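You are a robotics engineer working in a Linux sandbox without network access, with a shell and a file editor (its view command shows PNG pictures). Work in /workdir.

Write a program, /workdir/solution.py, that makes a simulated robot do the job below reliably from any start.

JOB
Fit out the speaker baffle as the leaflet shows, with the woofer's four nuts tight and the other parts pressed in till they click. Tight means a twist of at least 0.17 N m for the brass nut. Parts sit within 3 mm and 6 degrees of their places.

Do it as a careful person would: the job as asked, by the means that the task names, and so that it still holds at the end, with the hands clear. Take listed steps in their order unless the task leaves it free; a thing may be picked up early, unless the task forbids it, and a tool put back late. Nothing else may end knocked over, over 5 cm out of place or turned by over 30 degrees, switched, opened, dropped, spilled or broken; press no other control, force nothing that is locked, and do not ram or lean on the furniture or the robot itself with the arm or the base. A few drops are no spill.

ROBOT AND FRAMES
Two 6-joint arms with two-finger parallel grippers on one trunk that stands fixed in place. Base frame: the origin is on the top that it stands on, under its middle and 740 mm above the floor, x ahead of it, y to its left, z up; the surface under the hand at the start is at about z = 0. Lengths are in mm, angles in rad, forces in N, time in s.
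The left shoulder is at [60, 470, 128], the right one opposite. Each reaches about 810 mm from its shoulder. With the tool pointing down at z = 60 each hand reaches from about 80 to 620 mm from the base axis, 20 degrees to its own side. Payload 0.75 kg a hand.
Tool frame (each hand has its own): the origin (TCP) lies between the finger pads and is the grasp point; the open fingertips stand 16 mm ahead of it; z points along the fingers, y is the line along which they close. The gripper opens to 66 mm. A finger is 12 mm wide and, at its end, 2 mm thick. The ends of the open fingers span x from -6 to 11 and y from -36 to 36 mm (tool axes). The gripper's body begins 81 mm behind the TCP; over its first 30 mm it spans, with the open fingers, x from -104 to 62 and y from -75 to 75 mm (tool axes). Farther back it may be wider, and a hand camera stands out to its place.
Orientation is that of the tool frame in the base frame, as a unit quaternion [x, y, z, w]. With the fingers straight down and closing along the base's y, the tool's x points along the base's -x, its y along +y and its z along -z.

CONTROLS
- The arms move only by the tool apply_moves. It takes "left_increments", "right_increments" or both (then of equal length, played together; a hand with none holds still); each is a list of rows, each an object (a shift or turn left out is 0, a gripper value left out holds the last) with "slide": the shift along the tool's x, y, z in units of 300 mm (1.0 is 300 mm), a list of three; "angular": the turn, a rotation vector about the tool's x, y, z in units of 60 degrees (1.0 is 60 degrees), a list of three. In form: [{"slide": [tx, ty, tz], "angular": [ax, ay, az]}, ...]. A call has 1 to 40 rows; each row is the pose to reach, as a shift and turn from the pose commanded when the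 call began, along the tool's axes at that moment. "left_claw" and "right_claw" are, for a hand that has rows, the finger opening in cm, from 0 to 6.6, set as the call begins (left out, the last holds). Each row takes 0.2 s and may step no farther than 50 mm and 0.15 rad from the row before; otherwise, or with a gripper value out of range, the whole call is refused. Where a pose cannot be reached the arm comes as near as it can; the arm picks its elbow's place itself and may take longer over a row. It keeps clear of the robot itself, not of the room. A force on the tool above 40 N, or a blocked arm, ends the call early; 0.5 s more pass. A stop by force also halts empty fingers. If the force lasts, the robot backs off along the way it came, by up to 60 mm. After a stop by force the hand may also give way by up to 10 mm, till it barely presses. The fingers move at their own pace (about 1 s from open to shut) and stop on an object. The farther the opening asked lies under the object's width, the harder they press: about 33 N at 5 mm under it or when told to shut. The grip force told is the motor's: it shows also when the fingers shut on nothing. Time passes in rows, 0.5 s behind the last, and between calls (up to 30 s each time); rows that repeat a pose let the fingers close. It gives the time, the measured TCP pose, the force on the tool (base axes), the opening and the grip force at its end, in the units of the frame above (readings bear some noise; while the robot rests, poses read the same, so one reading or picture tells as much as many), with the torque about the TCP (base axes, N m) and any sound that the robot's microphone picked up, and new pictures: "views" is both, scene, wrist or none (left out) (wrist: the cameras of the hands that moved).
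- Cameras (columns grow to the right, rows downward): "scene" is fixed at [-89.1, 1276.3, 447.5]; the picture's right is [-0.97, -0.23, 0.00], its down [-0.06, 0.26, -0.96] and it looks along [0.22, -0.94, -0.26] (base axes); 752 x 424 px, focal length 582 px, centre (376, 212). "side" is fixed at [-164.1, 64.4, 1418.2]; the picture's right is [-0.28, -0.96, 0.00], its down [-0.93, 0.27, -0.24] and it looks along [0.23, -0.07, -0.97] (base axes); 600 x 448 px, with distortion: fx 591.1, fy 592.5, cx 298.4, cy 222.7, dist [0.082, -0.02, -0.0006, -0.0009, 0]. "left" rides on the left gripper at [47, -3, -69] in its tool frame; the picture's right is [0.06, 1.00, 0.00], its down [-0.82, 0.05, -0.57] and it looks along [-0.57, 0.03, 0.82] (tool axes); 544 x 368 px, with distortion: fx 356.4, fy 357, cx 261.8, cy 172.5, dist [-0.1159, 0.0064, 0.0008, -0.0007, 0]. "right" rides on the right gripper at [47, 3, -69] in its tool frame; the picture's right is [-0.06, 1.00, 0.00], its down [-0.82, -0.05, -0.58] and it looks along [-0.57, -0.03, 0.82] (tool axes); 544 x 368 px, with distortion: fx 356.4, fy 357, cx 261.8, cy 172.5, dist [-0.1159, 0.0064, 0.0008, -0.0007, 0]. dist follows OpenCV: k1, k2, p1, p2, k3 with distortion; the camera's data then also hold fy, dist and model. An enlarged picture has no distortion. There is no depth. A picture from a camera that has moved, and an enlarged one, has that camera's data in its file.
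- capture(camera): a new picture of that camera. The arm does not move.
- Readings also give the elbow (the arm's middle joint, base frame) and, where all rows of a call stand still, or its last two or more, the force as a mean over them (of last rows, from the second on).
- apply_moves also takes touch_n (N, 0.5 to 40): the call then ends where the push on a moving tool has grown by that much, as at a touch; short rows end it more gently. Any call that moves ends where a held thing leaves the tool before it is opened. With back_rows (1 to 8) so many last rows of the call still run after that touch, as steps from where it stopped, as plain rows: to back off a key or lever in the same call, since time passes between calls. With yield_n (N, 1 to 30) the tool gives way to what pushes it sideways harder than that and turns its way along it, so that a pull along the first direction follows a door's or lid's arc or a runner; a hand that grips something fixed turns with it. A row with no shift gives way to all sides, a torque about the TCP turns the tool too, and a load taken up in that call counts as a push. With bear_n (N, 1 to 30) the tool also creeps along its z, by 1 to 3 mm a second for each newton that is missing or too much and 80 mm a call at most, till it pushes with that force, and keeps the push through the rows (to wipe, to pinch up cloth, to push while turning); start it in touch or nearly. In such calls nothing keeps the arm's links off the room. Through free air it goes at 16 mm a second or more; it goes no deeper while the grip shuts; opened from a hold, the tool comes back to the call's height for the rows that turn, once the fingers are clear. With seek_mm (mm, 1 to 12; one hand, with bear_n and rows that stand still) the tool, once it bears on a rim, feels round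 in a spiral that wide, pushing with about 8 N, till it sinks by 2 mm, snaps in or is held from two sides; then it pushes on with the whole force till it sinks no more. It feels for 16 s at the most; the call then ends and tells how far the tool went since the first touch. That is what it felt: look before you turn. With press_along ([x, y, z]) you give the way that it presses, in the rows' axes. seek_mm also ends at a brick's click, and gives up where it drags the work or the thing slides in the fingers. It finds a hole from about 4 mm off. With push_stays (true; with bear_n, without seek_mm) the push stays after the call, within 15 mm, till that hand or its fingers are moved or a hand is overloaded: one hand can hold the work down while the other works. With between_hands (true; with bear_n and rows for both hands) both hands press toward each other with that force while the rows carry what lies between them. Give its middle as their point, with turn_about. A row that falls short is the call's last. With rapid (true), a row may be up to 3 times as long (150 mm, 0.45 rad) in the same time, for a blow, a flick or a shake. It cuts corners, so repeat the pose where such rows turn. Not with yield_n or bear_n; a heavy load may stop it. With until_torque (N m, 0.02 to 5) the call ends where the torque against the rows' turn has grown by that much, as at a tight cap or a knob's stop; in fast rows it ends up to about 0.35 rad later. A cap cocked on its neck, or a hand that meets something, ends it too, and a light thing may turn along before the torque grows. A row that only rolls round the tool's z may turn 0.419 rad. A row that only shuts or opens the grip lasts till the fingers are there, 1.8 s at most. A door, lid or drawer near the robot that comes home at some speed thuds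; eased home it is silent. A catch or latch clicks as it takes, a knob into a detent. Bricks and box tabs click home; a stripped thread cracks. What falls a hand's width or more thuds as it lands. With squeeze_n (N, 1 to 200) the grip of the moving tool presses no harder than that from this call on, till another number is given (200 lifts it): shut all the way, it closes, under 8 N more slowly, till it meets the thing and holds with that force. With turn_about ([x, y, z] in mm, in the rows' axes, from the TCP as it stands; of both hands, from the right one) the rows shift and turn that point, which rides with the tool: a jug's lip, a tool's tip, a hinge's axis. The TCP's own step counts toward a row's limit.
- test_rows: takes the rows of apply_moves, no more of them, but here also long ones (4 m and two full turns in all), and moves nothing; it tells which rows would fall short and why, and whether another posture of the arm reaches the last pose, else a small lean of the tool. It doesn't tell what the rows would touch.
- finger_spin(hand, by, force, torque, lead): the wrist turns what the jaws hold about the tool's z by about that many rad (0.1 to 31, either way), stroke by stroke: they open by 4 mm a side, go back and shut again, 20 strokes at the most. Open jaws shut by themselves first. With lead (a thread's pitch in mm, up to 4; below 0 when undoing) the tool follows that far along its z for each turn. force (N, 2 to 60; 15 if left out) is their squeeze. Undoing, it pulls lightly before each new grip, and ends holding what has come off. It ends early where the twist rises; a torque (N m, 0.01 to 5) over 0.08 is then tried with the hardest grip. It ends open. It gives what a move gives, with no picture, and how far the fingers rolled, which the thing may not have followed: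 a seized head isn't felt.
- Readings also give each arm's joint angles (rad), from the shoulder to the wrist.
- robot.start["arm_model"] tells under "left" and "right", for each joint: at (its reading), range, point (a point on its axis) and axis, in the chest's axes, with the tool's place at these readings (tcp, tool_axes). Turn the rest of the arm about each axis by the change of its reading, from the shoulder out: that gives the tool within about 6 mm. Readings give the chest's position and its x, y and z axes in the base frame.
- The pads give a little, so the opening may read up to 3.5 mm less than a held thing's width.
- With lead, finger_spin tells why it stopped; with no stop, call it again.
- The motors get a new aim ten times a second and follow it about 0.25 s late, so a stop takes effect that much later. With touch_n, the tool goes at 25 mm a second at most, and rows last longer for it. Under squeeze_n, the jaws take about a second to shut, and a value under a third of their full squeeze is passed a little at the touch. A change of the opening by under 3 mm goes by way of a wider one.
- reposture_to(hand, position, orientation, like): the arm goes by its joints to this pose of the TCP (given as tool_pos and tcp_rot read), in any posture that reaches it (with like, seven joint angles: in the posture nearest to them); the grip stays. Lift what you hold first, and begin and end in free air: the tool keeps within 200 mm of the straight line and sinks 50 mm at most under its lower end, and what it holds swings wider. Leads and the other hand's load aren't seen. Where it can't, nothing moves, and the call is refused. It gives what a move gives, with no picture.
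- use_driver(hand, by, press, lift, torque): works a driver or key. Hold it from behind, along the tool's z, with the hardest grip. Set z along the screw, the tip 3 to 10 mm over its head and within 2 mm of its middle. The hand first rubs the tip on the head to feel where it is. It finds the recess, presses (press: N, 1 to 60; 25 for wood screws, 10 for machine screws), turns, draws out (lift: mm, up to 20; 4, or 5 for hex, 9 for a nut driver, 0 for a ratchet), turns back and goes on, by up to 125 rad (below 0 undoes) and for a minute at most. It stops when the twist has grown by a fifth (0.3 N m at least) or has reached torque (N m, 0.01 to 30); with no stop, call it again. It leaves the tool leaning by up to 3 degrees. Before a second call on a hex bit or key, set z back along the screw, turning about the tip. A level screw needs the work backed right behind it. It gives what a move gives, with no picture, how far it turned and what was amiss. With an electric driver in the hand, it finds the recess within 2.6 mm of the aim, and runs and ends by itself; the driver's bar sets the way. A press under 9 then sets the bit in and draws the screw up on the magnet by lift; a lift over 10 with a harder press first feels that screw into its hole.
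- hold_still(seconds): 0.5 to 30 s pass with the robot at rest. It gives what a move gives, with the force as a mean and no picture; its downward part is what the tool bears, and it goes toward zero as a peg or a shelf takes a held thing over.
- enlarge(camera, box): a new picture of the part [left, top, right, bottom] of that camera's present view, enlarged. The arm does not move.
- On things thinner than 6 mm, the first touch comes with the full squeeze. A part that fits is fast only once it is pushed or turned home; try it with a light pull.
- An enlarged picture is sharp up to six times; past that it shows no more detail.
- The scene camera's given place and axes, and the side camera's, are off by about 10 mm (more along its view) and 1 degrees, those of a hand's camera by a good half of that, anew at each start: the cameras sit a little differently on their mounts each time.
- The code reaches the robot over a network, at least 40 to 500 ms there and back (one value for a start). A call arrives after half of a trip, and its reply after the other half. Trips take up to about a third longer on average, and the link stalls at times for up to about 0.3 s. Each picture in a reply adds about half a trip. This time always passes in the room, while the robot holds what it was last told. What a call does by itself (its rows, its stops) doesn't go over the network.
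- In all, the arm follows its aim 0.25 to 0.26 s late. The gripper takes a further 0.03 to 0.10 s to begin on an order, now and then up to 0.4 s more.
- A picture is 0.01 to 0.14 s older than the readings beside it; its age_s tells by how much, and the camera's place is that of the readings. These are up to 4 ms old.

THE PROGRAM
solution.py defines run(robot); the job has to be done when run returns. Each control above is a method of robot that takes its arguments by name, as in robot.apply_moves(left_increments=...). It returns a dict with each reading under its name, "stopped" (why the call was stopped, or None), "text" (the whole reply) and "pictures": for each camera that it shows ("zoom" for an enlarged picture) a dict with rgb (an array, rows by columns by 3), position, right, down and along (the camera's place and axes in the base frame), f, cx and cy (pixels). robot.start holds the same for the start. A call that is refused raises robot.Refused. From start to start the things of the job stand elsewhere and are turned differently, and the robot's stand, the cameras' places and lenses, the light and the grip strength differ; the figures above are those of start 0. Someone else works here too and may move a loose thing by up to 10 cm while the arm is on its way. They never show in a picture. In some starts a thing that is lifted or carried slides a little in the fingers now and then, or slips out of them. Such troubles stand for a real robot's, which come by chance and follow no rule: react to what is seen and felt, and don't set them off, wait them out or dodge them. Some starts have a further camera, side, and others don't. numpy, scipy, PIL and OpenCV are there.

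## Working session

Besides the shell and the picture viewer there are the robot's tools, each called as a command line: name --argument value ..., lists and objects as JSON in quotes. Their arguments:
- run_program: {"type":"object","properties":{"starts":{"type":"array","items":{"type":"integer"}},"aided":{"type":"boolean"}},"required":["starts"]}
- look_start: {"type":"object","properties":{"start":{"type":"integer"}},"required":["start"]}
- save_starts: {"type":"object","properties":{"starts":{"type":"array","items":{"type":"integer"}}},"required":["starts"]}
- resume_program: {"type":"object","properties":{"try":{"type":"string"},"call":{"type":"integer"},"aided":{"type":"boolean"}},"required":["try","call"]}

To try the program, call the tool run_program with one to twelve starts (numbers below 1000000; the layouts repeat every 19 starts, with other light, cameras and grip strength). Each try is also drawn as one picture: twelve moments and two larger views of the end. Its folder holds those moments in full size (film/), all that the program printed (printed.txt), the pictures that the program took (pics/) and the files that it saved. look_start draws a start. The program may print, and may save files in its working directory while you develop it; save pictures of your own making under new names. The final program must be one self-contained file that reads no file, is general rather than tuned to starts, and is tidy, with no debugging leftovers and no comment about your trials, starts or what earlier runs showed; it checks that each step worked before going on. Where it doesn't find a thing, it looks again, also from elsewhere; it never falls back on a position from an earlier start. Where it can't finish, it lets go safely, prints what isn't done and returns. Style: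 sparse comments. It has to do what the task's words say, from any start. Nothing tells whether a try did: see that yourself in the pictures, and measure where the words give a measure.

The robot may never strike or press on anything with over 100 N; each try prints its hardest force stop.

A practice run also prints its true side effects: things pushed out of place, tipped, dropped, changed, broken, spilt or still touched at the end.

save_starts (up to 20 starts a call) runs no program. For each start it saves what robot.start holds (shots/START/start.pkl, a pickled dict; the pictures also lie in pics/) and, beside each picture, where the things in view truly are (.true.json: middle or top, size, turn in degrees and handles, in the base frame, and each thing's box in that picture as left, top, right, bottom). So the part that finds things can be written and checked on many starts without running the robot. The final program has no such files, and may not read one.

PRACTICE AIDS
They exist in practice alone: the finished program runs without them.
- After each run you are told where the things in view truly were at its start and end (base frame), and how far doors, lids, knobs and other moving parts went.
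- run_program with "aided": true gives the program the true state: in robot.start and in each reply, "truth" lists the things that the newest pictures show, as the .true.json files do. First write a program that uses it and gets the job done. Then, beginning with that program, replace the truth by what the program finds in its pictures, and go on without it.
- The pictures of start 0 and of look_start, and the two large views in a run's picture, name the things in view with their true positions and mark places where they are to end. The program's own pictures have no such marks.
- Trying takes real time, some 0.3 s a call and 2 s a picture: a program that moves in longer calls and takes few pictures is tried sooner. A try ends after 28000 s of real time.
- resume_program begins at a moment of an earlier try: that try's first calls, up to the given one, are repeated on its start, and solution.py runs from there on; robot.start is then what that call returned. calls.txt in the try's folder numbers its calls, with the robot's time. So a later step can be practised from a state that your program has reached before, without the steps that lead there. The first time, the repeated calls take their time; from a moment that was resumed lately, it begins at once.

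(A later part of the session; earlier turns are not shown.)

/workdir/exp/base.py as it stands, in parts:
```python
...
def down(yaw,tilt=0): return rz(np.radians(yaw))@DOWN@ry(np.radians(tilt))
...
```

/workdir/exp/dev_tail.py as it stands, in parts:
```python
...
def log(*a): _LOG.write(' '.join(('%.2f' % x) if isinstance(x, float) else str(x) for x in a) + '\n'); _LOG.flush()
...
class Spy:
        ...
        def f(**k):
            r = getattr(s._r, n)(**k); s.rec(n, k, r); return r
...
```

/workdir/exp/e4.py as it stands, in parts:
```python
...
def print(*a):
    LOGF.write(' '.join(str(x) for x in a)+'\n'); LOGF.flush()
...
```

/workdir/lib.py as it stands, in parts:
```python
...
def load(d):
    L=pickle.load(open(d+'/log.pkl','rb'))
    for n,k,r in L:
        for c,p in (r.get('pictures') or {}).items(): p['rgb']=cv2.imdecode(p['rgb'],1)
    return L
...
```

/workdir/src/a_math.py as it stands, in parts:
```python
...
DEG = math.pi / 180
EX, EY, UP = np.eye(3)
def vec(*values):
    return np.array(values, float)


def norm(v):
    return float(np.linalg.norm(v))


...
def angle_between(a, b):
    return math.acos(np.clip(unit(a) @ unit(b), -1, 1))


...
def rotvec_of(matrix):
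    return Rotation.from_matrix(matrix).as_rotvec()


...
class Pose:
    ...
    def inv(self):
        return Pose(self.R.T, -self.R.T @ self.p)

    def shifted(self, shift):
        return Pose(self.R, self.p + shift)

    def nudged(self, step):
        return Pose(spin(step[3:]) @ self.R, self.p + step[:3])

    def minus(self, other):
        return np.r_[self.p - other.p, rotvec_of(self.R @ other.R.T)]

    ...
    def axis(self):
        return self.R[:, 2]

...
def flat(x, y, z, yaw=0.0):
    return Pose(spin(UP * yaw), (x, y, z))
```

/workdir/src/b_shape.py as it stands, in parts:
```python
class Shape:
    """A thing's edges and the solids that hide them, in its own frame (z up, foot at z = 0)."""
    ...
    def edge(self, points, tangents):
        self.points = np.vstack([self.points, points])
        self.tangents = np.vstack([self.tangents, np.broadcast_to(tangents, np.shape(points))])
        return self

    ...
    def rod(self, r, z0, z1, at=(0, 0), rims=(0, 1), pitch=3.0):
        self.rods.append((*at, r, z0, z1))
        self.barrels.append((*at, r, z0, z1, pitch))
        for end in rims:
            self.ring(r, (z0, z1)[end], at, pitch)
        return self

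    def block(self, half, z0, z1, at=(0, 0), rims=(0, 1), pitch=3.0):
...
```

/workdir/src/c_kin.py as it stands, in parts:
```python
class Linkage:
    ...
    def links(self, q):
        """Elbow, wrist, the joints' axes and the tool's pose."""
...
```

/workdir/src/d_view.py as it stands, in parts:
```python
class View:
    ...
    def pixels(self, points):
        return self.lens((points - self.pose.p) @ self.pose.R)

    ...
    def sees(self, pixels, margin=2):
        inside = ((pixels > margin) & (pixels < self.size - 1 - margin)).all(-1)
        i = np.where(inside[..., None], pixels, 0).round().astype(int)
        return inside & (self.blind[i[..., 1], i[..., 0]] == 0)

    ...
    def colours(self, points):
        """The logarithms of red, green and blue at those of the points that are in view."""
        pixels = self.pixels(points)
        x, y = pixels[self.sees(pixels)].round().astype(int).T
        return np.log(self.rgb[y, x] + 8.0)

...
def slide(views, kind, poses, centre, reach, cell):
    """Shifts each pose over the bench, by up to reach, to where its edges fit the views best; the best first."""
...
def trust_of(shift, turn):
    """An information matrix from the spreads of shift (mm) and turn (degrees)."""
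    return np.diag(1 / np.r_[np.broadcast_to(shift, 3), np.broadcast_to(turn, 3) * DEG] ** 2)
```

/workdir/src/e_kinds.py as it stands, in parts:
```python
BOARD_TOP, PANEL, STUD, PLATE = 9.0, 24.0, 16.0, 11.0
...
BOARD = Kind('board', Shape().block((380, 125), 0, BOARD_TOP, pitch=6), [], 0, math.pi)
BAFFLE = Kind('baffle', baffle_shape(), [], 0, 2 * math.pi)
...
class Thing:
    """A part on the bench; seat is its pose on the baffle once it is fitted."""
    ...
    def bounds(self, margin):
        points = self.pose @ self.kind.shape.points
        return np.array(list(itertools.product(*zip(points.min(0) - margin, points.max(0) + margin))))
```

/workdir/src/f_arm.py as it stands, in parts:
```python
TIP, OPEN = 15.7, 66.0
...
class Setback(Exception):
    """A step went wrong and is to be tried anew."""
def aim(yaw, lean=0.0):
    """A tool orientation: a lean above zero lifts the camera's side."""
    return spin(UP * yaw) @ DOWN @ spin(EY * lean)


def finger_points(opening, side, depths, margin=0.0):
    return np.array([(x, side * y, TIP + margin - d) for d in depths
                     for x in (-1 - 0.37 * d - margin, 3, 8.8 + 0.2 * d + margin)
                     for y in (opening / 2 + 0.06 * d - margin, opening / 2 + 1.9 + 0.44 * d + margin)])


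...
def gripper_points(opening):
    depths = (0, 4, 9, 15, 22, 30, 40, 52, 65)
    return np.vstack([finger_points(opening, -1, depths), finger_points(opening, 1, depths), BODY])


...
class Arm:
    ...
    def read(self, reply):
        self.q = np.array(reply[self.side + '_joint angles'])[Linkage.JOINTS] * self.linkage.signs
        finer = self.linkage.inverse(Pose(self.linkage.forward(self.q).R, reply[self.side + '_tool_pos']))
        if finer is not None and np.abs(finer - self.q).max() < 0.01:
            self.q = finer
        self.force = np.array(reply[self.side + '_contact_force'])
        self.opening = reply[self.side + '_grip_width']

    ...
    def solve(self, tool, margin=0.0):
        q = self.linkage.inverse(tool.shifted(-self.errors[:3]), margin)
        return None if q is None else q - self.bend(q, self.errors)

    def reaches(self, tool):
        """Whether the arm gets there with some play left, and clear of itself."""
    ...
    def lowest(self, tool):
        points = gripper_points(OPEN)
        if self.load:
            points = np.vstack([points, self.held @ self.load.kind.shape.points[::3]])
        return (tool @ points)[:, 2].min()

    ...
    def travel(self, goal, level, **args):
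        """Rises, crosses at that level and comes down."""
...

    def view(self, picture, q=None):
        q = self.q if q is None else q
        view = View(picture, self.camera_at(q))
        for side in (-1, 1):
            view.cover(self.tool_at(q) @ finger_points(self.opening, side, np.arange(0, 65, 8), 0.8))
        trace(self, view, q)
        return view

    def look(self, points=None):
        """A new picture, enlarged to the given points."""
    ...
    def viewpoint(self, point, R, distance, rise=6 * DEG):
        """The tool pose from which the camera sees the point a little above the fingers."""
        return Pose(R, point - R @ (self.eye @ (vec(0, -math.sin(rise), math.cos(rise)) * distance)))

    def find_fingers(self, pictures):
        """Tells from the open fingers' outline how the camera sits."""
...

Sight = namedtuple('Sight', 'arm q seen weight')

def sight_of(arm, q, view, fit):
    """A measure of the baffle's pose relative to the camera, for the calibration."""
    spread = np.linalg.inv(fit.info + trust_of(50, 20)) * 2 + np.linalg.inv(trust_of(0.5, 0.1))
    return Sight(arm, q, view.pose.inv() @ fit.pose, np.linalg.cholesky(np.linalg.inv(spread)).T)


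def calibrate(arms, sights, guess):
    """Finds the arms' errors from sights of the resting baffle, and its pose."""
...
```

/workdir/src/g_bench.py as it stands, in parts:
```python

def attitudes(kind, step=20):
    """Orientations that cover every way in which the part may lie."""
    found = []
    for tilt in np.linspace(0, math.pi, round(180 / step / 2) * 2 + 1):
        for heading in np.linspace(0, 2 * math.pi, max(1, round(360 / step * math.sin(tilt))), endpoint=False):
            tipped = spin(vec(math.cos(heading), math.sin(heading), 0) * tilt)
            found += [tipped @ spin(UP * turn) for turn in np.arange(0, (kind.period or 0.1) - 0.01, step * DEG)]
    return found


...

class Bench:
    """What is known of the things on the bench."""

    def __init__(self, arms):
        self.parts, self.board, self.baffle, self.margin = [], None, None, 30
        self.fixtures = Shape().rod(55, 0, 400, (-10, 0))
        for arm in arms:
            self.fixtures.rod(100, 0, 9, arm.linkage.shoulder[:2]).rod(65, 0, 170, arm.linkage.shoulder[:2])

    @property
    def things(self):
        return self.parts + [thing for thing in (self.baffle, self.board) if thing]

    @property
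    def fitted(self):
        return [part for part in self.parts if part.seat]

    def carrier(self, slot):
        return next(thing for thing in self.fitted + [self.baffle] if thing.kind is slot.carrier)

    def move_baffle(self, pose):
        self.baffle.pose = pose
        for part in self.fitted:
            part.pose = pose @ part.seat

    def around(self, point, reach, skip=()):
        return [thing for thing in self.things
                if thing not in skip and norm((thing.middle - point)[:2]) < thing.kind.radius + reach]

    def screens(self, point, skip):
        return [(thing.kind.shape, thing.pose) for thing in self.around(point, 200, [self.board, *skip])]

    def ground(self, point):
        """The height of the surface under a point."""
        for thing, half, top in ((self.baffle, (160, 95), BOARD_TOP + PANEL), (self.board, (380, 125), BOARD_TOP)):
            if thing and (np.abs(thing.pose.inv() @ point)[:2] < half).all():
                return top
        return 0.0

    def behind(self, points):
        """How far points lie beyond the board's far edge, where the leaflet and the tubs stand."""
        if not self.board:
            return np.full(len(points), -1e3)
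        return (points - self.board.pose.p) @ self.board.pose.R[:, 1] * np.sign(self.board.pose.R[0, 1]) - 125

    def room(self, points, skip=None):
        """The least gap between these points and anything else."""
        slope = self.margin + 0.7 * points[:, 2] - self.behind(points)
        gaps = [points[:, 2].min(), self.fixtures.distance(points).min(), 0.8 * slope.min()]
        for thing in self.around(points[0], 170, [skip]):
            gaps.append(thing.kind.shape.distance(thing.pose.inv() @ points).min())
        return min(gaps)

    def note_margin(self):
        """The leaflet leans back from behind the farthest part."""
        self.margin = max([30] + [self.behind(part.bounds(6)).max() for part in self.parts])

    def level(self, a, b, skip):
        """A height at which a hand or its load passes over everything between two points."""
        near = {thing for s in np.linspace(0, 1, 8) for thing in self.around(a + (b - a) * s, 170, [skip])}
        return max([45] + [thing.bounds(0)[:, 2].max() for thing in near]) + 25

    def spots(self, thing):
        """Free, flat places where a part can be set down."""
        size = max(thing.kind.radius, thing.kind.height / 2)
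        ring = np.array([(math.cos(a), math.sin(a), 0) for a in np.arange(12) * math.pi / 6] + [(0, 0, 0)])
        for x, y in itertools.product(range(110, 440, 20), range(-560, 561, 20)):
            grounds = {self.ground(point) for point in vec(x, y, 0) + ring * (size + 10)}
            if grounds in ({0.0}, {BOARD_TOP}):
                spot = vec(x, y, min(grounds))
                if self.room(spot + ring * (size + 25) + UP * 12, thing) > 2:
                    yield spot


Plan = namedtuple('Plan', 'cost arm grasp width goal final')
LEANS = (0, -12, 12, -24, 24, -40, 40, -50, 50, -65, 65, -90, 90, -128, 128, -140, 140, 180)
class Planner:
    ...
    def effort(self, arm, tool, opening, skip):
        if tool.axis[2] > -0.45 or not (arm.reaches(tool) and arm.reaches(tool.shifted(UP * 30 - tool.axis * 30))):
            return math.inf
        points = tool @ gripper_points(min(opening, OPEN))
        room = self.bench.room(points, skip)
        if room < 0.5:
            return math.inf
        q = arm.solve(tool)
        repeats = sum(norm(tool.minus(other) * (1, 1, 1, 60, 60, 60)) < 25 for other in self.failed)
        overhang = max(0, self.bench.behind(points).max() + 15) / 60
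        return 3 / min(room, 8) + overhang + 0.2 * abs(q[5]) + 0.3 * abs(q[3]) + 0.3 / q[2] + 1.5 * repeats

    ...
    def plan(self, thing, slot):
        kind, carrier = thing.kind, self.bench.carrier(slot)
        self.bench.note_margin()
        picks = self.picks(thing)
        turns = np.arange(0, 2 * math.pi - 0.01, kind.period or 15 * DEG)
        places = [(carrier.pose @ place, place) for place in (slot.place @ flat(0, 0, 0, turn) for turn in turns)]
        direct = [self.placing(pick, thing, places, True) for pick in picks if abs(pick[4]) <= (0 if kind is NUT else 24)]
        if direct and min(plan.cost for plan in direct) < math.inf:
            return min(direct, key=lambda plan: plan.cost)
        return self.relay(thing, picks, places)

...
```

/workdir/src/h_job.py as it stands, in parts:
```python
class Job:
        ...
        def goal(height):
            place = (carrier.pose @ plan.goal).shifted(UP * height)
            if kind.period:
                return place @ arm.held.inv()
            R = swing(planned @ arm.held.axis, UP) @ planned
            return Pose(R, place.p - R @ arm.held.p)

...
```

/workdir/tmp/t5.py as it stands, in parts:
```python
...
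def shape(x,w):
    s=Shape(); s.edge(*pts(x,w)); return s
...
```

```bash
cd /workdir && python3 - <<'EOF'
s=open('src/g_bench.py').read()
a=s.index('Sight = namedtuple'); b=s.index('def attitudes'); c=s.index('class Bench:'); d=s.index("Plan = namedtuple")
open('src/f_calib.py','w').write('\n\n'+s[a:b].rstrip()+'\n')
open('src/h_plan.py','w').write('\n\n'+s[d:])
helpers=s[b:c]
bench='''class Bench:
    """What is known of the things on the bench."""

    def __init__(self, arms):
        self.parts, self.board, self.baffle, self.margin = [], None, None, 30
        self.fixtures, self.tubs = Shape().rod(55, 0, 400, (-10, 0)), Shape()
        for arm in arms:
            self.fixtures.rod(100, 0, 9, arm.linkage.shoulder[:2]).rod(65, 0, 170, arm.linkage.shoulder[:2])
        for x in (-493, 493):
            self.tubs.block((92, 168), 0, 84, (x, 205)).block((70, 145), 84, 120, (x, 205))

    @property
    def things(self):
        return self.parts + [thing for thing in (self.baffle, self.board) if thing]

    @property
    def fitted(self):
        return [part for part in self.parts if part.seat]

    def loose(self, kind):
        return [part for part in self.parts if part.kind is kind and not part.seat]

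    def carrier(self, slot):
        return next(thing for thing in self.fitted + [self.baffle] if thing.kind is slot.carrier)

    def move_baffle(self, pose):
        self.baffle.pose = pose
        for part in self.fitted:
            part.pose = pose @ part.seat

    def around(self, point, reach, skip=()):
        return [thing for thing in self.things
                if thing not in skip and norm((thing.middle - point)[:2]) < thing.kind.radius + reach]

    def screens(self, point, skip):
        return [(thing.kind.shape, thing.pose) for thing in self.around(point, 200, [self.board, *skip])]

    def ground(self, point):
        """The height of the surface under a point."""
        for thing, half, top in ((self.baffle, (160, 95), BOARD_TOP + PANEL), (self.board, (380, 125), BOARD_TOP)):
            if thing and (np.abs(thing.pose.inv() @ point)[:2] < half).all():
                return top
        return 0.0

    def grounds(self, point, reach):
        return {self.ground(point + step * reach) for step in COMPASS}

    def behind(self, points):
        """How far points lie beyond the board's far edge."""
        return (self.board.pose.inv() @ points)[:, 1] - 125

    def leeway(self, points):
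        """Each point's gap from the walls, the tubs, and the leaflet that leans back from behind the board."""
        if not self.board:
            return np.min([570 - np.abs(points[:, 1]), 430 + 0.7 * points[:, 2] - points[:, 0], points[:, 2] - 130], axis=0)
        local = self.board.pose.inv() @ points
        slope = self.margin + 0.7 * points[:, 2] - self.behind(points)
        return np.min([0.8 * slope, 750 - np.abs(local[:, 0]), self.tubs.distance(local)], axis=0)

    def room(self, points, skip=None):
        """The least gap between these points and anything else."""
        gaps = [points[:, 2].min(), self.fixtures.distance(points).min(), self.leeway(points).min()]
        for thing in self.around(points[0], 170, [skip]):
            gaps.append(thing.kind.shape.distance(thing.pose.inv() @ points).min())
        return min(gaps)

    def clearance(self, arm, tool, opening=OPEN, skip=None):
        """The room that the hand has in that pose; below zero where it cannot be there."""
        if not arm.reaches(tool) or self.leeway(arm.linkage.links(arm.solve(tool))[0][None])[0] < 10:
            return -1
        return self.room(tool @ gripper_points(min(opening, OPEN)), skip)

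    def level(self, a, b, skip):
        """A height at which a hand or its load passes over everything between two points."""
        way = np.linspace(a, b, 8)
        near = {thing for point in way for thing in self.around(point, 170, [skip])}
        tubs = self.tubs.distance(self.board.pose.inv() @ (way * (1, 1, 0))).min() < 30
        return max([120 if tubs else 60] + [thing.bounds(0)[:, 2].max() for thing in near]) + 25

    def area(self, cell):
        """Places on the bench where parts may lie."""
        grid = np.array(list(itertools.product(np.arange(-560, 561, cell), np.arange(-350, 201, cell), [12.0])))
        points = self.board.pose @ grid
        return points[(points[:, 0] > -15) & (self.tubs.distance(grid) > 0) & (self.fixtures.distance(points) > 8)]

    def spots(self, thing):
        """Free, flat places where a part can be set down."""
        size = max(thing.kind.radius, thing.kind.height / 2)
        for x, y, _ in self.area(20):
            grounds = self.grounds(vec(x, y, 0), size + 12)
            if grounds in ({0.0}, {BOARD_TOP}) and x > 90:
                spot = vec(x, y, min(grounds))
                if self.room(spot + COMPASS * (size + 25) + UP * 12, thing) > 2:
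                    yield spot
'''
open('src/g_bench.py','w').write('\n\nCOMPASS = np.array([(math.cos(a), math.sin(a), 0) for a in np.arange(12) * math.pi / 6] + [(0, 0, 0)])\n\n\n'+helpers+bench)
EOF
mv src/h_job.py src_old/h_job_keep.py
cat > src/i_hands.py <<'EOF'


Shot = namedtuple('Shot', 'arm q picture')


class Hands:
    """Brings one hand at a time over the bench, to work or to look."""

    def __init__(self, arms, bench):
        self.arms, self.bench, self.out = arms, bench, list(arms)

    def park(self, arm):
        home = arm.linkage.shoulder * (1, 0.93, 0) + (210, 0, 250)
        arm.travel(Pose(aim(0, 20 * DEG), home), 150, claw=OPEN)
        self.out.remove(arm)

    def go(self, arm, goal, **args):
        for other in [other for other in self.out if other is not arm]:
            self.park(other)
        self.out = [arm]
        level = self.bench.level(arm.tool.p, goal.p, arm.load) if self.bench.parts else 140
        arm.travel(goal, level, rest=2, **args)

    def shoot(self, arm, tools):
        """Takes a picture from each pose, the nearest first."""
        tools, shots = list(tools), []
        start = min(tools, key=lambda tool: -abs(arm.solve(tool)[0] - arm.q[0]), default=None)
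        while tools:
            tool = min(tools, key=lambda tool: np.abs((arm.solve(tool) - arm.q) * (1.5, 1, 1, 1, 1, 1)).max())
            tools.remove(tool)
            self.go(arm, tool, claw=OPEN)
            shots.append(Shot(arm, arm.q, arm.robot.capture(camera=arm.side)['pictures'][arm.side]))
        return shots

    def stations(self, arm, heights):
        """Poses from which the hand's camera looks down on the bench."""
        for heading, radius, roll, lean, z in itertools.product(
                np.arange(-135, 136, 15) * DEG, range(140, 541, 80), (0, 90, -90, 150, -150), (10, 28), heights):
            R = aim(heading + roll * DEG, lean * DEG)
            eye = arm.linkage.shoulder * (1, 1, 0) + (radius * math.cos(heading), radius * math.sin(heading), z)
            tool = Pose(R, eye - R @ arm.eye.p)
            if eye[0] > 60 and self.bench.clearance(arm, tool) > 25:
                yield tool

    def coverage(self, points, times, heights):
        """For each arm, poses that together show each point so many times."""
        choices, seen, ease = [], [], []
        for arm in self.arms:
            view = arm.view(arm.lens, opening=OPEN)
            view.blind = cv2.dilate(view.blind, np.ones((41, 41)))
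            for tool in self.stations(arm, heights):
                view.pose = tool @ arm.eye
                rays = view.pose.p - points
                choices.append((arm, tool))
                seen.append(view.sees(view.pixels(points), 22) & (np.hypot(*rays[:, :2].T) < 0.8 * rays[:, 2]))
                ease.append(1 / (1 + 0.25 * abs(arm.solve(tool)[5])))
        seen, ease, need = np.array(seen, np.float32), np.array(ease), np.full(len(points), float(times))
        chosen = {arm: [] for arm in self.arms}
        while (gain := seen @ need ** 2 * ease).max() > 0.012 * len(points):
            arm, tool = choices[gain.argmax()]
            chosen[arm].append(tool)
            need = np.maximum(need - seen[gain.argmax()], 0)
            ease *= [other is not arm or norm(pose.minus(tool) * (1, 1, 1, 60, 60, 60)) > 70 for other, pose in choices]
        return chosen

    def circle(self, arm, point):
        """Four poses that show the point from postures as unlike as can be."""
        tools = [arm.viewpoint(point, aim(yaw * DEG, lean * DEG), distance)
                 for yaw, lean, distance in itertools.product(range(0, 360, 30), (-25, -5, 15, 35), (240, 320, 400))]
        postures = [(tool, arm.solve(tool)) for tool in tools if arm.lowest(tool) > 125 and self.bench.clearance(arm, tool) > 30]
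        postures = sorted([p for p in postures if abs(p[1][5]) < 2.2], key=lambda p: norm(p[0].p - point))[:60]
        chosen = sorted(postures, key=lambda p: norm(p[1] - arm.q))[:1]
        for _ in range(3 if chosen else 0):
            chosen.append(max(postures, key=lambda p: min(norm((p[1] - q) * (2, 2, 2, 1, 1, 0.5)) for _, q in chosen)))
        return [tool for tool, _ in chosen]

    def outlook(self, arm, thing, like=None, slant=20 * DEG):
        """The best pose for a close look at a part; like is the orientation to keep near."""
        distance = 125 + 1.5 * max(thing.kind.radius, thing.kind.height / 2)
        choices = [aim(yaw * DEG, lean * DEG) for yaw, lean in itertools.product(range(-180, 180, 20), range(-36, 37, 12))]
        found = []
        for R, far in itertools.product(choices + ([] if like is None else [like]), (0, 70)):
            tool = arm.viewpoint(thing.middle, R, distance + far, 12 * DEG)
            steep = angle_between(tool @ arm.eye.p - thing.middle, UP)
            if steep < 50 * DEG and arm.reaches(tool):
                turn = abs(arm.solve(tool)[5]) * 0.2 if like is None else norm(rotvec_of(R @ like.T)) * 0.5
                found.append((abs(steep - slant) + turn + far / 100, tool))
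        return next((tool for _, tool in sorted(found, key=lambda f: f[0]) if self.bench.clearance(arm, tool) > 12), None)
EOF
sed -i '/start = min(tools, key=lambda tool: -abs/d' src/i_hands.py
cat > src/j_scout.py <<'EOF'


class Scout:
    """Finds the things on the bench with the hands' cameras."""

    FACE = np.array([(x, y, PANEL) for x in range(-150, 151, 20) for y in range(-85, 86, 17) if math.hypot(x + 82, y) > 56])

    def __init__(self, hands):
        self.hands, self.arms, self.bench = hands, hands.arms, hands.bench

    def spot_baffle(self, view, near=None):
        """The baffle's pose as this view shows it, or None."""
        centre = (near @ (UP * PANEL)) if near else view.ground(view.centre - (0, 50), BOARD_TOP + PANEL)[0]
        yaws = near.yaw + np.arange(-9, 10, 3) * DEG if near else np.arange(0, 360, 4) * DEG
        poses = slide([view], BAFFLE, [flat(*centre[:2], BOARD_TOP, yaw) for yaw in yaws], centre, 120 if near else 260, 4)
        fits = [view.fit(BAFFLE.alone, pose, (16, 10, 6, 4, 3), trust_of(25, 4)) for pose in poses[:4]]
        fit = max(fits, key=lambda f: (f.share - 0.3) * f.count)
        red, green, blue = view.colours(fit.pose @ self.FACE).T
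        tan = (red - blue > 0.4) & (red > green) & (red - green < 0.55)
        return fit if fit.share > 0.55 and fit.count > 160 and tan.sum() > max(15, len(tan) / 2) else None

    def find_baffle(self):
        shots = [Shot(arm, arm.q, arm.lens) for arm in self.arms]
        strip = np.array(list(itertools.product(range(160, 441, 20), range(-400, 401, 20), [BOARD_TOP + PANEL])))
        for heights in ((380, 330), (300,), ()):
            fits = [fit for arm, q, picture in shots if (fit := self.spot_baffle(arm.view(picture, q)))]
            if fits:
                pose = max(fits, key=lambda f: (f.share - 0.3) * f.count).pose
                self.bench.baffle = Thing(BAFFLE, flat(*pose.p[:2], BOARD_TOP, pose.yaw))
                self.bench.board = Thing(BOARD, flat(*pose.p[:2], 0, -math.pi / 2))
                return
            if heights:
                shots = [shot for arm, tools in self.hands.coverage(strip, 1, heights).items() for shot in self.hands.shoot(arm, tools)]
        raise Setback('the baffle was not found')

    def find_board(self, views):
        centre = self.bench.board.pose @ (UP * BOARD_TOP)
        poses = [flat(*centre[:2], 0, yaw * DEG) for yaw in range(-106, -73, 2)]
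        pose = slide(views, BOARD, poses, centre, 140, 4)[0]
        others = [(BAFFLE.shape, self.bench.baffle.pose)]
        for spans in ((10, 6), (5, 4)):
            fits = [view.fit(BOARD.alone, pose, spans, trust_of((4, 4, 1), (0.1, 0.1, 0.5)), others) for view in views]
            pose = consensus(pose, fits, trust_of((5, 5, 0.01), (0.001, 0.001, 1)))
        self.bench.board.pose = flat(*pose.p[:2], 0, pose.yaw)

    def survey(self):
        """Calibrates the arms on the baffle and gives views of the whole bench."""
        self.find_baffle()
        baffle, shots, sights = self.bench.baffle, [], []
        for arm, tools in self.hands.coverage(self.bench.area(20), 2, (380, 320)).items():
            own = self.hands.shoot(arm, tools + self.hands.circle(arm, baffle.pose @ vec(-10, 0, PANEL)))
            arm.find_fingers([shot.picture for shot in own] + [arm.lens])
            for _, q, picture in own:
                view = arm.view(picture, q)
                if view.sees(view.pixels(baffle.pose @ self.FACE)).mean() > 0.35 and (fit := self.spot_baffle(view, baffle.pose)):
                    sights.append(sight_of(arm, q, view, fit))
            shots += own
        log('sights', [s.arm.side[0] for s in sights], 'shots', [s.arm.side[0] for s in shots])
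        baffle.pose = calibrate(self.arms, sights, baffle.pose)
        views = [arm.view(picture, q) for arm, q, picture in shots]
        self.find_board(views)
        return views
EOF
python3 - <<'EOF'
s=open('/workdir/src/d_view.py').read()
s+='''

def consensus(pose, fits, trust):
    """The pose that agrees best with several fits."""
    pull = sum(fit.info @ fit.pose.minus(pose) for fit in fits)
    return pose.nudged(np.linalg.solve(sum(fit.info for fit in fits) + trust, pull))
'''
open('/workdir/src/d_view.py','w').write(s)
s=open('/workdir/src/f_arm.py').read()
s=s.replace('''    def view(self, picture, q=None):''','''    def view(self, picture, q=None, opening=None):''').replace("finger_points(self.opening, side, np.arange(0, 65, 8), 0.8))","finger_points(opening or self.opening, side, np.arange(0, 65, 8), 0.8))")
open('/workdir/src/f_arm.py','w').write(s)
s=open('/workdir/src/h_plan.py').read()
s=s.replace('''        if tool.axis[2] > -0.45 or not (arm.reaches(tool) and arm.reaches(tool.shifted(UP * 30 - tool.axis * 30))):
            return math.inf
        points = tool @ gripper_points(min(opening, OPEN))
        room = self.bench.room(points, skip)
        if room < 0.5:
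            return math.inf
        q = arm.solve(tool)
''','''        if tool.axis[2] > -0.45 or not arm.reaches(tool.shifted(UP * 30 - tool.axis * 30)):
            return math.inf
        room = self.bench.clearance(arm, tool, opening, skip)
        if room < 0.5:
            return math.inf
        q, points = arm.solve(tool), tool @ gripper_points(min(opening, OPEN))
''').replace("        self.bench.note_margin()\n","        self.bench.margin = max(30, self.bench.behind(thing.bounds(6)).max())\n")
open('/workdir/src/h_plan.py','w').write(s)
EOF
grep -n "truth" -A12 runs/009_start12/printed.txt | head -5; cat shots/3/pics/000_side.true.json | head -c 1200; python3 -c "
import pickle;L=pickle.load(open('/workdir/runs/009_start12/log.pkl','rb'))
print(L[0][2].keys()); print(L[0][2]['text'][:1500]); p=L[0][2]['pictures']['left']; print({k:v for k,v in p.items() if k!='rgb'})
for n,k,r in L:
    if n=='enlarge': print(k,{k:v for k,v in r['pictures']['zoom'].items() if k!='rgb'},r.keys()); break
for n,k,r in L:
    if n=='apply_moves': print(r); break
"
```

```text
{"time_s": 0.0, "things": [{"name": "speaker baffle", "centre": [265.0, 180.0, 29.0], "size": [320.0, 190.0, 40.0], "yaw": -90.0, "tilt": 0, "foot_top_z": [9.0, 49.0], "box": [291, 106, 438, 243]}, {"name": "woofer", "centre": [325.0, 445.0, 38.0], "size": [124.0, 124.0, 58.0], "yaw": -86.0, "tilt": 0, "foot_top_z": [9.0, 67.0], "box": [272, 66, 337, 125]}, {"name": "brass nut", "centre": [197.0, 478.0, 18.0], "size": [22.0, 22.0, 17.0], "yaw": -2.0, "tilt": 0, "foot_top_z": [9.0, 26.0], "box": [257, 111, 265, 121]}, {"name": "brass nut", "centre": [65.0, 607.0, 9.0], "size": [22.0, 22.0, 17.0], "yaw": 178.0, "tilt": 0, "foot_top_z": [0.0, 17.0], "box": [186, 114, 195, 123]}, {"name": "brass nut", "centre": [389.0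, 272.0, 18.0], "size": [22.0, 22.0, 17.0], "yaw": -170.0, "tilt": 0, "foot_top_z": [9.0, 26.0], "box": [365, 114, 374, 124]}, {"name": "brass nut", "centre": [247.0, 555.0, 18.0], "size": [22.0, 22.0, 17.0], "yaw": 121.0, "tilt": 0, "foot_top_z": [9.0, 26.0], "box": [250, 81, 259, 90]}, {"name": "tweeter", "centre": [363.0, -115.0, 25.0], "size": [52.0, 52.0, 31.0], "yaw": -90.0, "tilt": 0, "foot_top_z": [9.0, 40.0], "box": [469, 215, 492, 236]}, {"name": "port tube", "cedict_keys(['stopped', 'text', 'time', 'left_tool_pos', 'left_tcp_rot', 'left_contact_force', 'left_moment', 'left_grip_width', 'left_finger_force', 'left_joint angles', 'left_elbow', 'right_tool_pos', 'right_tcp_rot', 'right_contact_force', 'right_moment', 'right_grip_width', 'right_finger_force', 'right_joint angles', 'right_elbow', 'chest position', 'chest axes', 'truth', 'pictures', 'arm_model'])
time: 0.0
left_tool_pos: [397.3, 470.0, 267.0]
left_tcp_rot: [0.001, 1.0, 0.001, -0.004]
left_contact_force: [-0.1, 0.6, -0.5]
left_moment: [-0.01, 0.0, 0.03]
left_grip_width: 65.9
left_finger_force: 0.1
left_joint angles: [0.002, -0.063, 0.0, 1.515, -0.002, 1.698, 0.0]
left_elbow: [100.6, 470.5, 431.6]
right_tool_pos: [334.3, -405.2, 271.7]
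right_tcp_rot: [0.0, 1.0, -0.002, -0.003]
right_contact_force: [0.1, -0.8, -0.4]
right_moment: [-0.02, 0.01, -0.01]
right_grip_width: 65.6
right_finger_force: 0.0
right_joint angles: [0.232, -0.243, 0.0, 1.688, 0.0, 1.705, 0.23]
right_elbow: [47.2, -473.0, 435.1]
chest position: [0.1, 0.1, 127.9]
chest axes: [[1.0, 0.0, 0.0], [0.0, 1.0, 0.0], [0.0, 0.0, 1.0]]
{'position': array([350.8, 467. , 336.2]), 'right': array([-0.0602,  0.9982,  0.0025]), 'down': array([0.8207, 0.0481, 0.5694]), 'along': array([ 0.5682,  0.0363, -0.8221]), 'f': 356.4, 'cx': 261.8, 'cy': 172.5, 'fy': 357.0, 'dist': array([-0.1159,  0.0064,  0.0008, -0.0007,  0.    ]), 'model': 'radial', 'age_s': 0.021}
{'camera': 'right', 'box': [95, 16, 423, 239]} {'position': array([190.5, -24.1, 139.4]), 'right': array([-0.9357,  0.3528,  0.0016]), 'down': array([0.2906, 0.7682, 0.5705]), 'along': array([ 0.2001,  0.5343, -0.8213]), 'f': 560.6, 'cx': 276.5, 'cy': 261.4, 'age_s': 0.044} dict_keys(['stopped', 'text', '1.57 times; it has an f, cx and cy of its own', 'truth', 'pictures'])
{'stopped': None, 'text': "time: 1.5\nleft_tool_pos: [397.3, 469.8, 267.0]\nleft_tcp_rot: [0.001, 1.0, 0.001, -0.004]\nleft_contact_force: [0.9, -0.6, 0.5]\nleft_moment: [0.08, 0.08, 0.01]\nleft_grip_width: 65.9\nleft_finger_force: 0.1\nleft_joint angles: [0.002, -0.063, 0.0, 1.515, -0.002, 1.696, 0.0]\nleft_elbow: [100.6, 470.5, 431.6]\nright_tool_pos: [270.4, -469.5, 253.7]\nright_tcp_rot: [-0.001, 0.985, 0.002, -0.171]\nright_contact_force: [4.5, 0.7, 2.5]\nright_moment: [0.07, -0.16, -0.01]\nright_grip_width: 65.6\nright_finger_force: 0.0\nright_joint angles: [0.0, -0.267, 0.0, 1.81, 0.003, 1.944, -0.002]\nright_elbow: [38.5, -469.4, 435.9]\nright joints allow a turn about the tool's z of: [2.967, -2.967]\nchest position: [0.1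, 0.1, 127.9]\nchest axes: [[1.0, 0.0, 0.0], [0.0, 1.0, 0.0], [0.0, 0.0, 1.0]]", 'time': 1.5, 'left_tool_pos': [397.3, 469.8, 267.0], 'left_tcp_rot': [0.001, 1.0, 0.001, -0.004], 'left_contact_force': [0.9, -0.6, 0.5], 'left_moment': [0.08, 0.08, 0.01], 'left_grip_width': 65.9, 'left_finger_force': 0.1, 'left_joint angles': [0.002, -0.063, 0.0, 1.515, -0.002, 1.696, 0.0], 'left_elbow': [100.6, 470.5, 431.6], 'right_tool_pos': [270.4, -469.5, 253.7], 'right_tcp_rot': [-0.001, 0.985, 0.002, -0.171], 'right_contact_force': [4.5, 0.7, 2.5], 'right_moment': [0.07, -0.16, -0.01], 'right_grip_width': 65.6, 'right_finger_force': 0.0, 'right_joint angles': [0.0, -0.267, 0.0, 1.81, 0.003, 1.944, -0.002], 'right_elbow': [38.5, -469.4, 435.9], "right joints allow a turn about the tool's z of": [2.967, -2.967], 'chest position': [0.1, 0.1, 127.9], 'chest axes': [[1.0, 0.0, 0.0], [0.0, 1.0, 0.0], [0.0, 0.0, 1.0]], 'truth': [{'name': 'speaker baffle', 'centre': [265.0, -170.0, 29.0], 'size': [320.0, 190.0, 40.0], 'yaw': -90.0, 'tilt': 0, 'foot_top_z': [9.0, 49.0]}, {'name': 'woofer', 'centre': [325.0, 95.0, 38.0], 'size': [124.0, 124.0, 58.0], 'yaw': -86.0, 'tilt': 0, 'foot_top_z': [9.0, 67.0]}, {'name': 'brass nut', 'centre': [210.0, 30.0, 18.0], 'size': [22.0, 22.0, 17.0], 'yaw': -90.0, 'tilt': 0, 'foot_top_z': [9.0, 26.0]}, {'name': 'brass nut', 'centre': [178.0, 185.0, 18.0], 'size': [22.0, 22.0, 17.0], 'yaw': -75.0, 'tilt': 0, 'foot_top_z': [9.0, 26.0]}, {'name': 'brass nut', 'centre': [235.0, 234.0, 9.0], 'size': [22.0, 22.0, 17.0], 'yaw': 20.0, 'tilt': 0, 'foot_top_z': [0.0, 17.0]}, {'name': 'brass nut', 'centre': [71.0, 181.0, 9.0], 'size': [22.0, 22.0, 17.0], 'yaw': -145.0, 'tilt': 0, 'foot_top_z': [0.0, 17.0]}, {'name': 'tweeter', 'centre': [363.0, -465.0, 25.0], 'size': [52.0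, 52.0, 31.0], 'yaw': -90.0, 'tilt': 0, 'foot_top_z': [9.0, 40.0]}, {'name': 'port tube', 'centre': [317.0, -543.0, 42.0], 'size': [40.0, 38.0, 66.0], 'yaw': -1.0, 'tilt': 0, 'foot_top_z': [9.0, 75.0]}, {'name': 'crossover board', 'centre': [292.0, -390.0, 22.0], 'size': [54.0, 174.0, 26.0], 'yaw': -90.0, 'tilt': 0, 'foot_top_z': [9.0, 35.0]}, {'name': 'large coil', 'centre': [292.0, -460.0, 20.0], 'size': [42.0, 42.0, 22.0], 'yaw': -90.0, 'tilt': 0, 'foot_top_z': [9.0, 31.0]}, {'name': 'small coil', 'centre': [102.0, -613.0, 9.0], 'size': [30.0, 30.0, 18.0], 'yaw': -62.0, 'tilt': 0, 'foot_top_z': [0.0, 18.0]}, {'name': 'large capacitor', 'centre': [220.0, -578.0, 17.0], 'size': [22.0, 22.0, 34.0], 'yaw': 175.0, 'tilt': 0, 'foot_top_z': [0.0, 34.0]}, {'name': 'small capacitor', 'centre': [208.0, -635.0, 13.0], 'size': [16.0, 16.0, 26.0], 'yaw': -27.0, 'tilt': 0, 'foot_top_z': [0.0, 26.0]}, {'name': 'resistor', 'centre': [232.0, -525.0, 17.0], 'size': [40.0, 12.0, 15.0], 'yaw': -180.0, 'tilt': 0, 'foot_top_z': [9.0, 24.0]}, {'name': 'red t-shirt', 'centre': [488.0, 318.0, 50.0], 'corners': [[389.0, 402.0, 6.0], [412.0, 245.0, 52.0], [594.0, 257.0, 18.0], [614.0, 398.0, 19.0]], 'top_z': 147.0}, {'name': 'laundry tub', 'centre': [485.0, 323.0, 40.0], 'size': [175.0, 330.0, 80.0], 'yaw': -90.0, 'tilt': 0, 'foot_top_z': [0.0, 80.0]}], 'pictures': {}}Traceback (most recent call last):
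  File "<stdin>", line 2, in <module>
ValueError: substring not found
Traceback (most recent call last):
  File "<stdin>", line 13, in <module>
FileNotFoundError: [Errno 2] No such file or directory: '/workdir/src/h_plan.py'
```

```bash
cd /workdir && python3 - <<'EOF'
s=open('src/g_bench.py').read()
b=s.index('def attitudes'); c=s.index('class Bench:'); d=s.index("Plan = namedtuple")
p='\n\n'+s[d:]
p=p.replace('''        if tool.axis[2] > -0.45 or not (arm.reaches(tool) and arm.reaches(tool.shifted(UP * 30 - tool.axis * 30))):
            return math.inf
        points = tool @ gripper_points(min(opening, OPEN))
        room = self.bench.room(points, skip)
        if room < 0.5:
            return math.inf
        q = arm.solve(tool)
''','''        if tool.axis[2] > -0.45 or not arm.reaches(tool.shifted(UP * 30 - tool.axis * 30)):
            return math.inf
        room = self.bench.clearance(arm, tool, opening, skip)
        if room < 0.5:
            return math.inf
        q, points = arm.solve(tool), tool @ gripper_points(min(opening, OPEN))
''').replace("        self.bench.note_margin()\n","        self.bench.margin = max(30, self.bench.behind(thing.bounds(6)).max())\n")
open('src/h_plan.py','w').write(p)
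helpers=s[b:c]
bench='''class Bench:
    """What is known of the things on the bench."""

    def __init__(self, arms):
        self.parts, self.board, self.baffle, self.margin = [], None, None, 30
        self.fixtures, self.tubs = Shape().rod(55, 0, 400, (-10, 0)), Shape()
        for arm in arms:
            self.fixtures.rod(100, 0, 9, arm.linkage.shoulder[:2]).rod(65, 0, 170, arm.linkage.shoulder[:2])
        for x in (-493, 493):
            self.tubs.block((92, 168), 0, 84, (x, 205)).block((75, 130), 84, 145, (x, 215))

    @property
    def things(self):
        return self.parts + [thing for thing in (self.baffle, self.board) if thing]

    @property
    def fitted(self):
        return [part for part in self.parts if part.seat]

    def loose(self, kind):
        return [part for part in self.parts if part.kind is kind and not part.seat]

    def carrier(self, slot):
        return next(thing for thing in self.fitted + [self.baffle] if thing.kind is slot.carrier)

    def move_baffle(self, pose):
        self.baffle.pose = pose
        for part in self.fitted:
            part.pose = pose @ part.seat

    def around(self, point, reach, skip=()):
        return [thing for thing in self.things
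                if thing not in skip and norm((thing.middle - point)[:2]) < thing.kind.radius + reach]

    def screens(self, point, skip):
        return [(thing.kind.shape, thing.pose) for thing in self.around(point, 200, [self.board, *skip])]

    def ground(self, point):
        """The height of the surface under a point."""
        for thing, half, top in ((self.baffle, (160, 95), BOARD_TOP + PANEL), (self.board, (380, 125), BOARD_TOP)):
            if thing and (np.abs(thing.pose.inv() @ point)[:2] < half).all():
                return top
        return 0.0

    def grounds(self, point, reach):
        return {self.ground(point + step * reach) for step in COMPASS}

    def behind(self, points):
        """How far points lie beyond the board's far edge."""
        return (self.board.pose.inv() @ points)[:, 1] - 125

    def leeway(self, points):
        """Each point's gap from the walls, the tubs, and the leaflet that leans back from behind the board."""
        if not self.board:
            return np.min([570 - np.abs(points[:, 1]), 430 + 0.7 * points[:, 2] - points[:, 0], points[:, 2] - 150], axis=0)
        local = self.board.pose.inv() @ points
        slope = self.margin + 0.7 * points[:, 2] - self.behind(points)
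        return np.min([0.8 * slope, 750 - np.abs(local[:, 0]), self.tubs.distance(local)], axis=0)

    def room(self, points, skip=None):
        """The least gap between these points and anything else."""
        gaps = [points[:, 2].min(), self.fixtures.distance(points).min(), self.leeway(points).min()]
        for thing in self.around(points[0], 170, [skip]):
            gaps.append(thing.kind.shape.distance(thing.pose.inv() @ points).min())
        return min(gaps)

    def clearance(self, arm, tool, opening=OPEN, skip=None):
        """The room that the hand has in that pose; below zero where it cannot be there."""
        if not arm.reaches(tool) or self.leeway(arm.linkage.links(arm.solve(tool))[0][None])[0] < 10:
            return -1
        return self.room(tool @ gripper_points(min(opening, OPEN)), skip)

    def level(self, a, b, skip):
        """A height at which a hand or its load passes over everything between two points."""
        way = np.linspace(a, b, 8)
        near = {thing for point in way for thing in self.around(point, 170, [skip])}
        tubs = self.tubs.distance(self.board.pose.inv() @ (way * (1, 1, 0))).min() < 40
        return max([115 if tubs else 60] + [thing.bounds(0)[:, 2].max() for thing in near]) + 25

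    def area(self, cell):
        """Places on the bench where parts may lie."""
        grid = np.array(list(itertools.product(np.arange(-560, 561, cell), np.arange(-350, 201, cell), [12.0])))
        points = self.board.pose @ grid
        return points[(points[:, 0] > -15) & (self.tubs.distance(grid) > 0) & (self.fixtures.distance(points) > 8)]

    def spots(self, thing):
        """Free, flat places where a part can be set down."""
        size = max(thing.kind.radius, thing.kind.height / 2)
        for x, y, _ in self.area(20):
            grounds = self.grounds(vec(x, y, 0), size + 12)
            if grounds in ({0.0}, {BOARD_TOP}) and x > 90:
                spot = vec(x, y, min(grounds))
                if self.room(spot + COMPASS * (size + 25) + UP * 12, thing) > 2:
                    yield spot
'''
open('src/g_bench.py','w').write('\n\nCOMPASS = np.array([(math.cos(a), math.sin(a), 0) for a in np.arange(12) * math.pi / 6] + [(0, 0, 0)])\n\n\n'+helpers+bench)
EOF
sed -i 's/if self.bench.parts else 140/if self.bench.parts else 165/; s/home), 150, claw/home), 165, claw/' src/i_hands.py; tail -30 src/d_view.py; grep -n "def view" -A7 src/f_arm.py; ls src; python3 -c "
import pickle,glob
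for d in sorted(glob.glob('/workdir/runs/009*')):
    L=pickle.load(open(d+'/log.pkl','rb')); T={}
    for n,k,r in L:
        for t in r.get('truth') or []:
            if 'shirt' in t['name'] or 'leaflet' in t['name'] or 'tub' ==t['name'][-3:]: T[t['name']+str(round(t['centre'][1]/100))]=t
    print(d[-7:],[(t['name'][:4],t['centre'],t.get('top_z') or t['size']) for t in T.values()])
" | cut -c1-400
```

```text
        np.add.at(stencil, (y, x), np.c_[np.cos(turn), np.sin(turn), np.full(len(turn), -0.15)])
        return stencil


def slide(views, kind, poses, centre, reach, cell):
    """Shifts each pose over the bench, by up to reach, to where its edges fit the views best; the best first."""
    half, w = math.ceil((kind.radius + 0.7 * kind.height) / cell), round(reach / cell)
    maps = [view.ridges(centre, half + w, cell) for view in views]
    play = np.ones((3, 3) if len(views) > 1 else (1, 1))
    found = []
    for pose in poses:
        score = sum(cv2.dilate(cv2.matchTemplate(ridges, view.stencil(kind.shape, pose, centre, half, cell), cv2.TM_CCORR), play)
                    for view, ridges in zip(views, maps))
        _, best, _, (x, y) = cv2.minMaxLoc(score)
        found.append((best, pose.shifted(vec(x - w, y - w, 0) * cell)))
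    return [pose for _, pose in sorted(found, key=lambda f: -f[0])]


Fit = namedtuple('Fit', 'pose share count info')


def trust_of(shift, turn):
    """An information matrix from the spreads of shift (mm) and turn (degrees)."""
    return np.diag(1 / np.r_[np.broadcast_to(shift, 3), np.broadcast_to(turn, 3) * DEG] ** 2)


def consensus(pose, fits, trust):
    """The pose that agrees best with several fits."""
    pull = sum(fit.info @ fit.pose.minus(pose) for fit in fits)
    return pose.nudged(np.linalg.solve(sum(fit.info for fit in fits) + trust, pull))
215:    def view(self, picture, q=None, opening=None):
216-        q = self.q if q is None else q
217-        view = View(picture, self.camera_at(q))
218-        for side in (-1, 1):
219-            view.cover(self.tool_at(q) @ finger_points(opening or self.opening, side, np.arange(0, 65, 8), 0.8))
220-        trace(self, view, q)
221-        return view
222-
--
235:    def viewpoint(self, point, R, distance, rise=6 * DEG):
236-        """The tool pose from which the camera sees the point a little above the fingers."""
237-        return Pose(R, point - R @ (self.eye @ (vec(0, -math.sin(rise), math.cos(rise)) * distance)))
238-
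239-    def find_fingers(self, pictures):
240-        """Tells from the open fingers' outline how the camera sits."""
241-        view = View(dict(self.lens, rgb=np.mean([p['rgb'] for p in pictures], axis=0)), self.mount)
242-        shape = finger_shape(OPEN)
a_math.py
b_shape.py
c_kin.py
d_view.py
e_kinds.py
f_arm.py
g_bench.py
h_plan.py
i_hands.py
j_scout.py
_start0 [('spea', [580.0, 50.0, 133.0], [420.0, 193.0, 265.0]), ('blue', [545.0, -414.0, 60.0], 167.0), ('red ', [538.0, 568.0, 50.0], 147.0), ('laun', [535.0, 573.0, 40.0], [175.0, 330.0, 80.0]), ('laun', [535.0, -413.0, 40.0], [175.0, 330.0, 80.0])]
_start1 [('spea', [599.0, 50.0, 133.0], [420.0, 193.0, 265.0]), ('blue', [545.0, -464.0, 60.0], 167.0), ('red ', [538.0, 518.0, 50.0], 147.0), ('laun', [535.0, 523.0, 40.0], [175.0, 330.0, 80.0]), ('laun', [535.0, -463.0, 40.0], [175.0, 330.0, 80.0])]
start10 [('red ', [538.0, 268.0, 50.0], 147.0), ('laun', [535.0, 273.0, 40.0], [175.0, 330.0, 80.0]), ('blue', [545.0, -714.0, 60.0], 167.0), ('spea', [592.0, -210.0, 133.0], [420.0, 193.0, 265.0]), ('laun', [535.0, -713.0, 40.0], [175.0, 330.0, 80.0])]
start11 [('spea', [611.0, 117.0, 133.0], [420.0, 193.0, 265.0]), ('blue', [545.0, -414.0, 60.0], 167.0), ('red ', [538.0, 568.0, 50.0], 147.0), ('laun', [535.0, 573.0, 40.0], [175.0, 330.0, 80.0]), ('laun', [535.0, -413.0, 40.0], [175.0, 330.0, 80.0])]
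start12 [('red ', [488.0, 318.0, 50.0], 147.0), ('laun', [485.0, 323.0, 40.0], [175.0, 330.0, 80.0]), ('blue', [495.0, -664.0, 60.0], 167.0), ('laun', [485.0, -663.0, 40.0], [175.0, 330.0, 80.0]), ('spea', [570.0, -177.0, 133.0], [420.0, 193.0, 265.0])]
start15 [('red ', [538.0, 268.0, 50.0], 147.0), ('laun', [535.0, 273.0, 40.0], [175.0, 330.0, 80.0]), ('blue', [545.0, -714.0, 60.0], 167.0), ('spea', [609.0, -221.0, 133.0], [420.0, 193.0, 265.0]), ('laun', [535.0, -713.0, 40.0], [175.0, 330.0, 80.0])]
start16 [('spea', [610.0, 160.0, 133.0], [420.0, 193.0, 265.0]), ('blue', [545.0, -314.0, 60.0], 167.0), ('red ', [538.0, 668.0, 50.0], 147.0), ('laun', [535.0, 673.0, 40.0], [175.0, 330.0, 80.0]), ('laun', [535.0, -313.0, 40.0], [175.0, 330.0, 80.0])]
start18 [('blue', [495.0, -264.0, 60.0], 167.0), ('laun', [485.0, -263.0, 40.0], [175.0, 330.0, 80.0]), ('red ', [488.0, 718.0, 50.0], 147.0), ('spea', [560.0, 203.0, 133.0], [420.0, 193.0, 265.0]), ('laun', [485.0, 723.0, 40.0], [175.0, 330.0, 80.0])]
_start2 [('spea', [556.0, -5.0, 133.0], [420.0, 193.0, 265.0]), ('blue', [495.0, -464.0, 60.0], 167.0), ('red ', [488.0, 518.0, 50.0], 147.0), ('laun', [485.0, 523.0, 40.0], [175.0, 330.0, 80.0]), ('laun', [485.0, -463.0, 40.0], [175.0, 330.0, 80.0])]
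_start3 [('spea', [534.0, 215.0, 133.0], [420.0, 193.0, 265.0]), ('blue', [495.0, -314.0, 60.0], 167.0), ('red ', [488.0, 668.0, 50.0], 147.0), ('laun', [485.0, 673.0, 40.0], [175.0, 330.0, 80.0]), ('laun', [485.0, -313.0, 40.0], [175.0, 330.0, 80.0])]
_start5 [('spea', [595.0, 80.0, 133.0], [420.0, 193.0, 265.0]), ('blue', [545.0, -414.0, 60.0], 167.0), ('red ', [538.0, 568.0, 50.0], 147.0), ('laun', [535.0, 573.0, 40.0], [175.0, 330.0, 80.0]), ('laun', [535.0, -413.0, 40.0], [175.0, 330.0, 80.0])]
_start7 [('blue', [545.0, -514.0, 60.0], 167.0), ('spea', [602.0, -13.0, 133.0], [420.0, 193.0, 265.0]), ('red ', [538.0, 468.0, 50.0], 147.0), ('laun', [535.0, 473.0, 40.0], [175.0, 330.0, 80.0]), ('laun', [535.0, -513.0, 40.0], [175.0, 330.0, 80.0])]
```

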